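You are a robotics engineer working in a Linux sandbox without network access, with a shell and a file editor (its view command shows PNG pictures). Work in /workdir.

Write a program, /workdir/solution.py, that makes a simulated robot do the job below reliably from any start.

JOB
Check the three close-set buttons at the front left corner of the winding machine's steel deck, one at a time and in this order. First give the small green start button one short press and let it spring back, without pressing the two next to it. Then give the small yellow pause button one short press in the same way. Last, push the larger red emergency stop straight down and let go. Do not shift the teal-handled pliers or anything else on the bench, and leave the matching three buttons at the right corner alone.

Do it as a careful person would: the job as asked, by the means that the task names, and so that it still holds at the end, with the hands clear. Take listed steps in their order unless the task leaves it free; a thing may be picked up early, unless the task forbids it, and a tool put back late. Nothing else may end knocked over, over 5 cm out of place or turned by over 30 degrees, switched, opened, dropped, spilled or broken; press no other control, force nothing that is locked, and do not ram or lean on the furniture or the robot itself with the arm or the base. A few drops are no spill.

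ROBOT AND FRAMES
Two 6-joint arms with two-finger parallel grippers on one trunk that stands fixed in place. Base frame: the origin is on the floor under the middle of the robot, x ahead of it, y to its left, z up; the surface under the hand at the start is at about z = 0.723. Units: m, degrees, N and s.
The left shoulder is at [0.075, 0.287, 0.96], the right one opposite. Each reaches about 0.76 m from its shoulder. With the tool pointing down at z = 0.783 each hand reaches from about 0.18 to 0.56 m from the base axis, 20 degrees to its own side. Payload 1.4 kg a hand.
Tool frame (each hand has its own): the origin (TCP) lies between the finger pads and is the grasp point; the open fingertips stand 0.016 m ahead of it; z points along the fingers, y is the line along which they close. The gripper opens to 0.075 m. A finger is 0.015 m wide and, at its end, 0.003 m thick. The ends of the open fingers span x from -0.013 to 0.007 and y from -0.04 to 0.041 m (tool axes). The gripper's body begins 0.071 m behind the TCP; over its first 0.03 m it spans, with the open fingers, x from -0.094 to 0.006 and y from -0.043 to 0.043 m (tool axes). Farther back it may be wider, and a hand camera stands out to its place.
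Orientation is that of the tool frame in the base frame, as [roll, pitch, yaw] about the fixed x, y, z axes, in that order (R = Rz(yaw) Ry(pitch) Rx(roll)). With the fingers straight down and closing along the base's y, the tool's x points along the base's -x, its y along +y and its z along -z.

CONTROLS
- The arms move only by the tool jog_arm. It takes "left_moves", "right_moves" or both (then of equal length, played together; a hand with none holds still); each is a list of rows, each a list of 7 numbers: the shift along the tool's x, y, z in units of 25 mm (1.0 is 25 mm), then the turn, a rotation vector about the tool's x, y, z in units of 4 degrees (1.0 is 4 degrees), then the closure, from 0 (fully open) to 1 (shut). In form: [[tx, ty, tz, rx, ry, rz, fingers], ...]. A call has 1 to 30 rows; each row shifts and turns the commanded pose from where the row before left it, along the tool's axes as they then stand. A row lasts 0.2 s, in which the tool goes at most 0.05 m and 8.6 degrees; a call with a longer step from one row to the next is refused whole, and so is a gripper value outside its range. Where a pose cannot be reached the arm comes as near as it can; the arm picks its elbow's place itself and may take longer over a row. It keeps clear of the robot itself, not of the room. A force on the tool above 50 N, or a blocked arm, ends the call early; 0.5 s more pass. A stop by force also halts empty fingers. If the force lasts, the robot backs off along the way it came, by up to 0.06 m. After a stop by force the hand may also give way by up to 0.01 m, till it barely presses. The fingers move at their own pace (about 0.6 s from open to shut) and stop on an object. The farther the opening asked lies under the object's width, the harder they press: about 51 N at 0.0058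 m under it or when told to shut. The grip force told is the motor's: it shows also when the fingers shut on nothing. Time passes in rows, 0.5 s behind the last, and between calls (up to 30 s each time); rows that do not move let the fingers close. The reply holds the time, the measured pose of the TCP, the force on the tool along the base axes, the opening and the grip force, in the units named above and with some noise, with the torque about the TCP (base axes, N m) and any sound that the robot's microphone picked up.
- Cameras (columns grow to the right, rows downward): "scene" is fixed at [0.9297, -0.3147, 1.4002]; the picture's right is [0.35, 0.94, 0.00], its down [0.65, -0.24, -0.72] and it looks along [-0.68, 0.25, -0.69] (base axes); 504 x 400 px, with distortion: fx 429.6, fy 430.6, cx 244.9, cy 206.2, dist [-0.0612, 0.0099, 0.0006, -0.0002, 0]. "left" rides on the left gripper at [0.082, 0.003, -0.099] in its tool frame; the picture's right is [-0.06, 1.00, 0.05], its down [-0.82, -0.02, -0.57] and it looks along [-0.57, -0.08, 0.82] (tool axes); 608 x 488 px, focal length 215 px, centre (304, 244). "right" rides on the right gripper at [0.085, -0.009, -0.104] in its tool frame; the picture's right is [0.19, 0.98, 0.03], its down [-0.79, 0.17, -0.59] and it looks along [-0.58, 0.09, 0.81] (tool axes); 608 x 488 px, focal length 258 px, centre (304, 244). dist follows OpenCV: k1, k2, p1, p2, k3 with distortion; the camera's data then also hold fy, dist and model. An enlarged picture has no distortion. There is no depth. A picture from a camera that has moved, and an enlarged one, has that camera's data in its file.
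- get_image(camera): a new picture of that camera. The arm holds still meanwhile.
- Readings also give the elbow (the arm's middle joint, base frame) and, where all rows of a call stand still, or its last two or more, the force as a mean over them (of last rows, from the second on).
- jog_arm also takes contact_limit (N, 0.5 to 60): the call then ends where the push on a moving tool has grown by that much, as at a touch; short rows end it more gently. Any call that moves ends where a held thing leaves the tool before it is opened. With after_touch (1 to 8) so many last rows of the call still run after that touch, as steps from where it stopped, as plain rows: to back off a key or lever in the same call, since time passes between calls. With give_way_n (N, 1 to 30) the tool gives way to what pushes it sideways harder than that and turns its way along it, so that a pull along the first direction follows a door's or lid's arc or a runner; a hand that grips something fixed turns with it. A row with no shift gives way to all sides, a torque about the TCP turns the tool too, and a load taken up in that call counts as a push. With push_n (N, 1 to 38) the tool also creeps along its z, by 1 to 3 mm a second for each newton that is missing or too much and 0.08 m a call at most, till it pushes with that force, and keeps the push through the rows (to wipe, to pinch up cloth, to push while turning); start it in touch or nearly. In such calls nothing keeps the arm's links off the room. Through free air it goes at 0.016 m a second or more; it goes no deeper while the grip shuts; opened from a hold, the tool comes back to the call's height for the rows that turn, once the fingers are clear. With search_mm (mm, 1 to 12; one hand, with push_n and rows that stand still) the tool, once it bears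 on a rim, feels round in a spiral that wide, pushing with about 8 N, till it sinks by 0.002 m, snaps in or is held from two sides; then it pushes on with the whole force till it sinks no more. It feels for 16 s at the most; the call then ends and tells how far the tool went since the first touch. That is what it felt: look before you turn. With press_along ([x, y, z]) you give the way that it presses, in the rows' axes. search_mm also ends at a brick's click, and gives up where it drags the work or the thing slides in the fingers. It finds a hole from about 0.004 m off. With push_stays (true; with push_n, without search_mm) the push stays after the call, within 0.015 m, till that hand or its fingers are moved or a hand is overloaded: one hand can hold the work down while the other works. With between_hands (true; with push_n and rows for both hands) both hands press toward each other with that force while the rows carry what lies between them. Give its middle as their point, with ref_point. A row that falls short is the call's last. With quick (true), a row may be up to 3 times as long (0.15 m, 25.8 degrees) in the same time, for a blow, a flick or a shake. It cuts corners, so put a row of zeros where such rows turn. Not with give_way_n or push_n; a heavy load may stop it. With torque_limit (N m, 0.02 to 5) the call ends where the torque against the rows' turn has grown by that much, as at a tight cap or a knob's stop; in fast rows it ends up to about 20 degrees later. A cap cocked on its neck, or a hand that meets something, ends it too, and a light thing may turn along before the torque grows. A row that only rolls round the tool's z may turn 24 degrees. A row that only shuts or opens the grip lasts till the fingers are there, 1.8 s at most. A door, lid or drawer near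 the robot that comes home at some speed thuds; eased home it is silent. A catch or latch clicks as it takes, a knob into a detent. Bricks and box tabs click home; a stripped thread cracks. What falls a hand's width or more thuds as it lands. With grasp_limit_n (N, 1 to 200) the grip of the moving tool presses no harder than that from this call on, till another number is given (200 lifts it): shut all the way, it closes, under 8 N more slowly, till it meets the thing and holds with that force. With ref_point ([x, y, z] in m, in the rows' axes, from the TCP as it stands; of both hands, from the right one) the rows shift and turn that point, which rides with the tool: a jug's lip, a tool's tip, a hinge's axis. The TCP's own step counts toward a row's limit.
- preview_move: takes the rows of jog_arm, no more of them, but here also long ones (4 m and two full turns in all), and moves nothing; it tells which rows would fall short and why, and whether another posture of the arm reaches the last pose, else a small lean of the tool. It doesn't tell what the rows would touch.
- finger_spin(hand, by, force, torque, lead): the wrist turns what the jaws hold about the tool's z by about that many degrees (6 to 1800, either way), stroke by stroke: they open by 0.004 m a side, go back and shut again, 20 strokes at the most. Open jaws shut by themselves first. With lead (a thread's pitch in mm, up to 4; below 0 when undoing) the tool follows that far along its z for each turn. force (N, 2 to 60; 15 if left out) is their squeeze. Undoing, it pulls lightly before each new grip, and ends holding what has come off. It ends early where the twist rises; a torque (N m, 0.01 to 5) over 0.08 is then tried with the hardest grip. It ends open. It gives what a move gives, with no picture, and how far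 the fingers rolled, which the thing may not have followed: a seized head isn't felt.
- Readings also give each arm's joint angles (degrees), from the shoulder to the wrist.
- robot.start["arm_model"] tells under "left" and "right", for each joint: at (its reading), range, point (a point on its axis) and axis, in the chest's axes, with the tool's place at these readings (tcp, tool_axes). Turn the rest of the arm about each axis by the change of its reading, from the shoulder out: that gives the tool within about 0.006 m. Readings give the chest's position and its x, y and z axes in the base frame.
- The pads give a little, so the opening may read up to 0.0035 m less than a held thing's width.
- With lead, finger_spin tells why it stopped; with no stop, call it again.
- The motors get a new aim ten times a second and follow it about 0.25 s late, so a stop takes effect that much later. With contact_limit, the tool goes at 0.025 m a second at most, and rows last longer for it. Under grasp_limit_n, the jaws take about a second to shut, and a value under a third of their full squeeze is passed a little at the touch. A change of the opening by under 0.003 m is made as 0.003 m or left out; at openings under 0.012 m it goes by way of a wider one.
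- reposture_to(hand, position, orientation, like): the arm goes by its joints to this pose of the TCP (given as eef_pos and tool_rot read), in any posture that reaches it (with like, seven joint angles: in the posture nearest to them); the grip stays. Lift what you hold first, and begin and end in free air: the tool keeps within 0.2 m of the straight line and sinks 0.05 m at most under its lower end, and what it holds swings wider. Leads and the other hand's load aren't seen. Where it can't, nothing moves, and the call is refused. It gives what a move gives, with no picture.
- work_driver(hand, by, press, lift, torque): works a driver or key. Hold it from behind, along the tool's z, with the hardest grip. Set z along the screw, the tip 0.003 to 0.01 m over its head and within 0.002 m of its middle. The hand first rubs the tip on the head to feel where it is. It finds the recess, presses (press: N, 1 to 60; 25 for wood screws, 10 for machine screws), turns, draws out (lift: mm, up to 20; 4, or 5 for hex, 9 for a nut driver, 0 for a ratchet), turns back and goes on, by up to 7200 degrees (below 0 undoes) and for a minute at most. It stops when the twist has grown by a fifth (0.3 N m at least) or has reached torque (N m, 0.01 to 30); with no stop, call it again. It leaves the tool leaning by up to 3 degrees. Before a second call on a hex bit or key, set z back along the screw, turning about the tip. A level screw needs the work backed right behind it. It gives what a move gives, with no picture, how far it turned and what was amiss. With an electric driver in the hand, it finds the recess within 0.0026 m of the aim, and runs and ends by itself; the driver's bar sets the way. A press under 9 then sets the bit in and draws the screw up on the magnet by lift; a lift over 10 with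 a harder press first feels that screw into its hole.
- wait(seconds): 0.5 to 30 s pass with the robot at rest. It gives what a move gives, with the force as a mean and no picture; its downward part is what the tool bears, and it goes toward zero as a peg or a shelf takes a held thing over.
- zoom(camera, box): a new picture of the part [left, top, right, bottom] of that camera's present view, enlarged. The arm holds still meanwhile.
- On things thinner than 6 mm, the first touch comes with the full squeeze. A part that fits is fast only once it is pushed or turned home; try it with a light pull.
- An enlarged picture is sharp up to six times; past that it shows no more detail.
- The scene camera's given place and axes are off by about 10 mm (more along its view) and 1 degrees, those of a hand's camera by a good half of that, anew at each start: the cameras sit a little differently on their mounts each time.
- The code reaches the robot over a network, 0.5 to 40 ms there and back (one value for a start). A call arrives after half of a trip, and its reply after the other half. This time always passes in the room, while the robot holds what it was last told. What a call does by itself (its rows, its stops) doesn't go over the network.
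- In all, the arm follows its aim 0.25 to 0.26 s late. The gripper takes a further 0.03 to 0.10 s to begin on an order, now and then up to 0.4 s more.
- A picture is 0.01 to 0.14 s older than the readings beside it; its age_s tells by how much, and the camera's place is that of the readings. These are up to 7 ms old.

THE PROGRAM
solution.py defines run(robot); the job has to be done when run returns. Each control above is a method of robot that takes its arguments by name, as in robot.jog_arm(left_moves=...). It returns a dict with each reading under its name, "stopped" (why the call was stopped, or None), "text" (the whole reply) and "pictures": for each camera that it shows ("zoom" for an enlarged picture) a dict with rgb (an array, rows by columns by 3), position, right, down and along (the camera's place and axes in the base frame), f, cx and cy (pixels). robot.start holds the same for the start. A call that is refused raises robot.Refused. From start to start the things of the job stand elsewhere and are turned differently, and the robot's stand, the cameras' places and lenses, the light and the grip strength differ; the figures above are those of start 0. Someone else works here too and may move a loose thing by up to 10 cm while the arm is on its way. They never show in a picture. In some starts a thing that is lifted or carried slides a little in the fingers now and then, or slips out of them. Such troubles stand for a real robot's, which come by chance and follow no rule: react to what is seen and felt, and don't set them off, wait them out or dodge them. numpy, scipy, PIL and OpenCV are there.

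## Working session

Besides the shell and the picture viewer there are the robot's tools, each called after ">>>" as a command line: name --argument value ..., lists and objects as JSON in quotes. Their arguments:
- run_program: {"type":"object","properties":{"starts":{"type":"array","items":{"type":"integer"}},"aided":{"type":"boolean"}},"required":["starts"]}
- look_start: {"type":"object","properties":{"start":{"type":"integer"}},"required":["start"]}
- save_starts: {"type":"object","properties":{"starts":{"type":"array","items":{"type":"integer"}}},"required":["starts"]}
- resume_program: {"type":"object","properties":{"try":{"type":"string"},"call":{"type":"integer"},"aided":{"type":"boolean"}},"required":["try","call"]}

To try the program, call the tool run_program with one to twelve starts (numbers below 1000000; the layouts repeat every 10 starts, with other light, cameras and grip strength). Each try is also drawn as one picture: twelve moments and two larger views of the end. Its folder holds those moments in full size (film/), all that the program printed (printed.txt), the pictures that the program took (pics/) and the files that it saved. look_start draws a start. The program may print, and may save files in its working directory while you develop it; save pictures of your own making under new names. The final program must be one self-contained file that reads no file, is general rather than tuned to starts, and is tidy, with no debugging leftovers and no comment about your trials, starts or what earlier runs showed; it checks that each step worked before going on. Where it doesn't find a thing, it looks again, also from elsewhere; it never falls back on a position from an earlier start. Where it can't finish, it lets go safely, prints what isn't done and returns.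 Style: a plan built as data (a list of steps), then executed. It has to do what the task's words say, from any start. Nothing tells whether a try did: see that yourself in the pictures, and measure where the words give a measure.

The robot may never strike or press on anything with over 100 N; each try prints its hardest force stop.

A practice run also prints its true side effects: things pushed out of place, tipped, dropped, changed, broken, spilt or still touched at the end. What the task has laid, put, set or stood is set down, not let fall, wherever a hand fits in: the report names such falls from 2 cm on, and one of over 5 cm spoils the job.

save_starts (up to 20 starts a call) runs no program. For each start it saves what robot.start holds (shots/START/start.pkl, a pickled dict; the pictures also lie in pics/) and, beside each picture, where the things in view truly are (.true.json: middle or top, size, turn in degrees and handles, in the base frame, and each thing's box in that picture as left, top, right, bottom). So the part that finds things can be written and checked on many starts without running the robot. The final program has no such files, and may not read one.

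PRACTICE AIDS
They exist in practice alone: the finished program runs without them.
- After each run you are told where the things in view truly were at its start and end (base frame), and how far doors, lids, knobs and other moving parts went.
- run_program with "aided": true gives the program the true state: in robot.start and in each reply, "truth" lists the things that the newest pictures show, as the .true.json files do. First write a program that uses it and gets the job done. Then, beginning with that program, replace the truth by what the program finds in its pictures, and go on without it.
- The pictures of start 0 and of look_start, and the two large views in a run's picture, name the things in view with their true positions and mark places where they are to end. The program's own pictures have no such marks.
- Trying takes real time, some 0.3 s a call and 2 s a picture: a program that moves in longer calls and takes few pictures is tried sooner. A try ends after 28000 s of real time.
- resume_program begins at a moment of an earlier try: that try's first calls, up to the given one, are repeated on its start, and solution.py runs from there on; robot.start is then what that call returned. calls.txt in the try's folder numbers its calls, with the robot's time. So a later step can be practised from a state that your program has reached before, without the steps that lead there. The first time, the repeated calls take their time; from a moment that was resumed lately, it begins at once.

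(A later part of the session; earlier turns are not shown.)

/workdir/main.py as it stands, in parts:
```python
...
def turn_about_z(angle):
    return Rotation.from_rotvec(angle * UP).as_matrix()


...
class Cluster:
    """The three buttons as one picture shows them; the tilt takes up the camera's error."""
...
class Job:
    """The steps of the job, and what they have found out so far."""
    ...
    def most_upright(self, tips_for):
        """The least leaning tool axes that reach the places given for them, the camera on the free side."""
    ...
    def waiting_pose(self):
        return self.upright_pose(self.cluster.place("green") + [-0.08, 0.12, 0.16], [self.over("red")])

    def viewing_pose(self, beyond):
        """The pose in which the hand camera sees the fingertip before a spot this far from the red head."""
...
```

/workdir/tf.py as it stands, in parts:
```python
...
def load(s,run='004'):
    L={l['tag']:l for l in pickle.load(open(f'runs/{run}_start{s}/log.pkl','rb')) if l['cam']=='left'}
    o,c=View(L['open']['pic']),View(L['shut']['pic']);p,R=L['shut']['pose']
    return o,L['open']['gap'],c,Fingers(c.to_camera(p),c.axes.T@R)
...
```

View /tmp/sheet13.png

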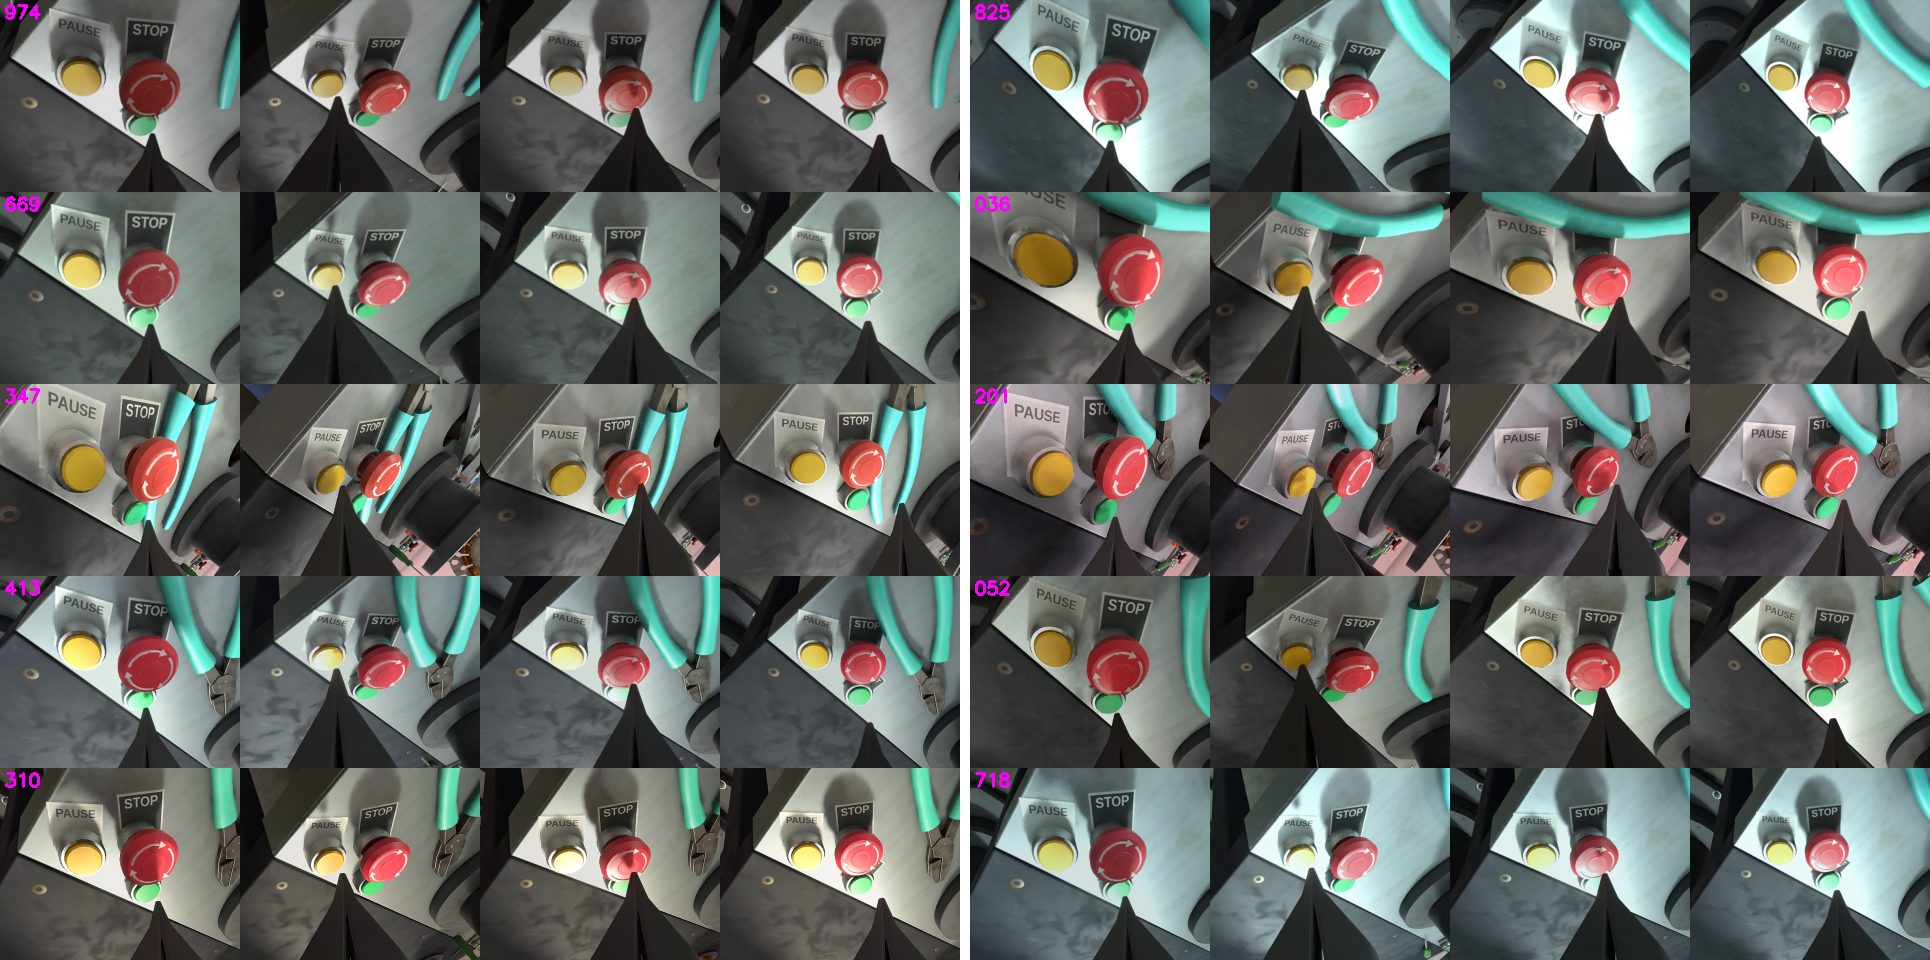

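```bash
cd /workdir && cat > reach2.py <<'E'
import pickle,numpy as np,sys
from multiprocessing import Pool
import main as M
class R: pass
start=pickle.load(open('shots/1/start.pkl','rb'))
def one(a):
    x,y,z,yaw=a
    r=R(); r.start=start
    j=M.Job(r)
    j.cluster=M.Cluster(np.array([x,y,z]),np.radians(yaw),z/0.777)
    o=j.cluster.origin-j.left.kinematics.points[0]
    j.heading=M.turn_about_z(np.arctan2(o[1],o[0]))
    out=''
    try:
        out='wait'; j.waiting_pose()
        out='view'; j.viewing_pose((0,0,0)); j.viewing_pose((0.03,-0.01,0))
        out='work'
        tips=[p(n) for p in (j.over,j.aim) for n in M.BUTTON_TOPS]
        ax=j.most_upright(lambda a:tips)
        return '%4.0f'%np.degrees(np.arccos(-ax[2,2]))
    except M.Unfinished:
        return out
if __name__=='__main__':
    with Pool(8) as p:
        for z,xs in ((0.84,[0.58,0.62,0.65,0.67,0.69,0.71]),(0.715,[0.36,0.39,0.42,0.55,0.6,0.64])):
            ys=[-0.16,-0.12,-0.08,-0.04,0.0,0.06]
            res=p.map(one,[(x,y,z,0) for x in xs for y in ys])
            print('z',z,'y:',ys)
            for i,x in enumerate(xs): print(x,res[i*len(ys):(i+1)*len(ys)])
E
time python3 reach2.py
```

```text
z 0.84 y: [-0.16, -0.12, -0.08, -0.04, 0.0, 0.06]
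0.58 ['  57', '  51', '  46', '  40', '  36', '  32']
0.62 ['wait', '  59', '  53', '  47', '  44', '  38']
0.65 ['wait', 'wait', '  59', '  55', '  49', '  44']
0.67 ['wait', 'wait', '  65', '  59', '  55', '  49']
0.69 ['wait', 'wait', 'wait', '  65', '  59', '  53']
0.71 ['wait', 'wait', 'wait', 'wait', '  65', '  59']
z 0.715 y: [-0.16, -0.12, -0.08, -0.04, 0.0, 0.06]
0.36 ['  21', '  16', '  13', '  13', '  13', '  13']
0.39 ['  24', '  18', '  14', '  13', '  13', '  13']
0.42 ['  27', '  21', '  16', '  14', '  13', '  13']
0.55 ['  47', '  40', '  34', '  29', '  25', '  21']
0.6 ['  61', '  49', '  44', '  38', '  34', '  29']
0.64 ['wait', '  65', '  53', '  47', '  42', '  36']
real	0m36.566s
user	1m11.135s
sys	0m0.122s
```

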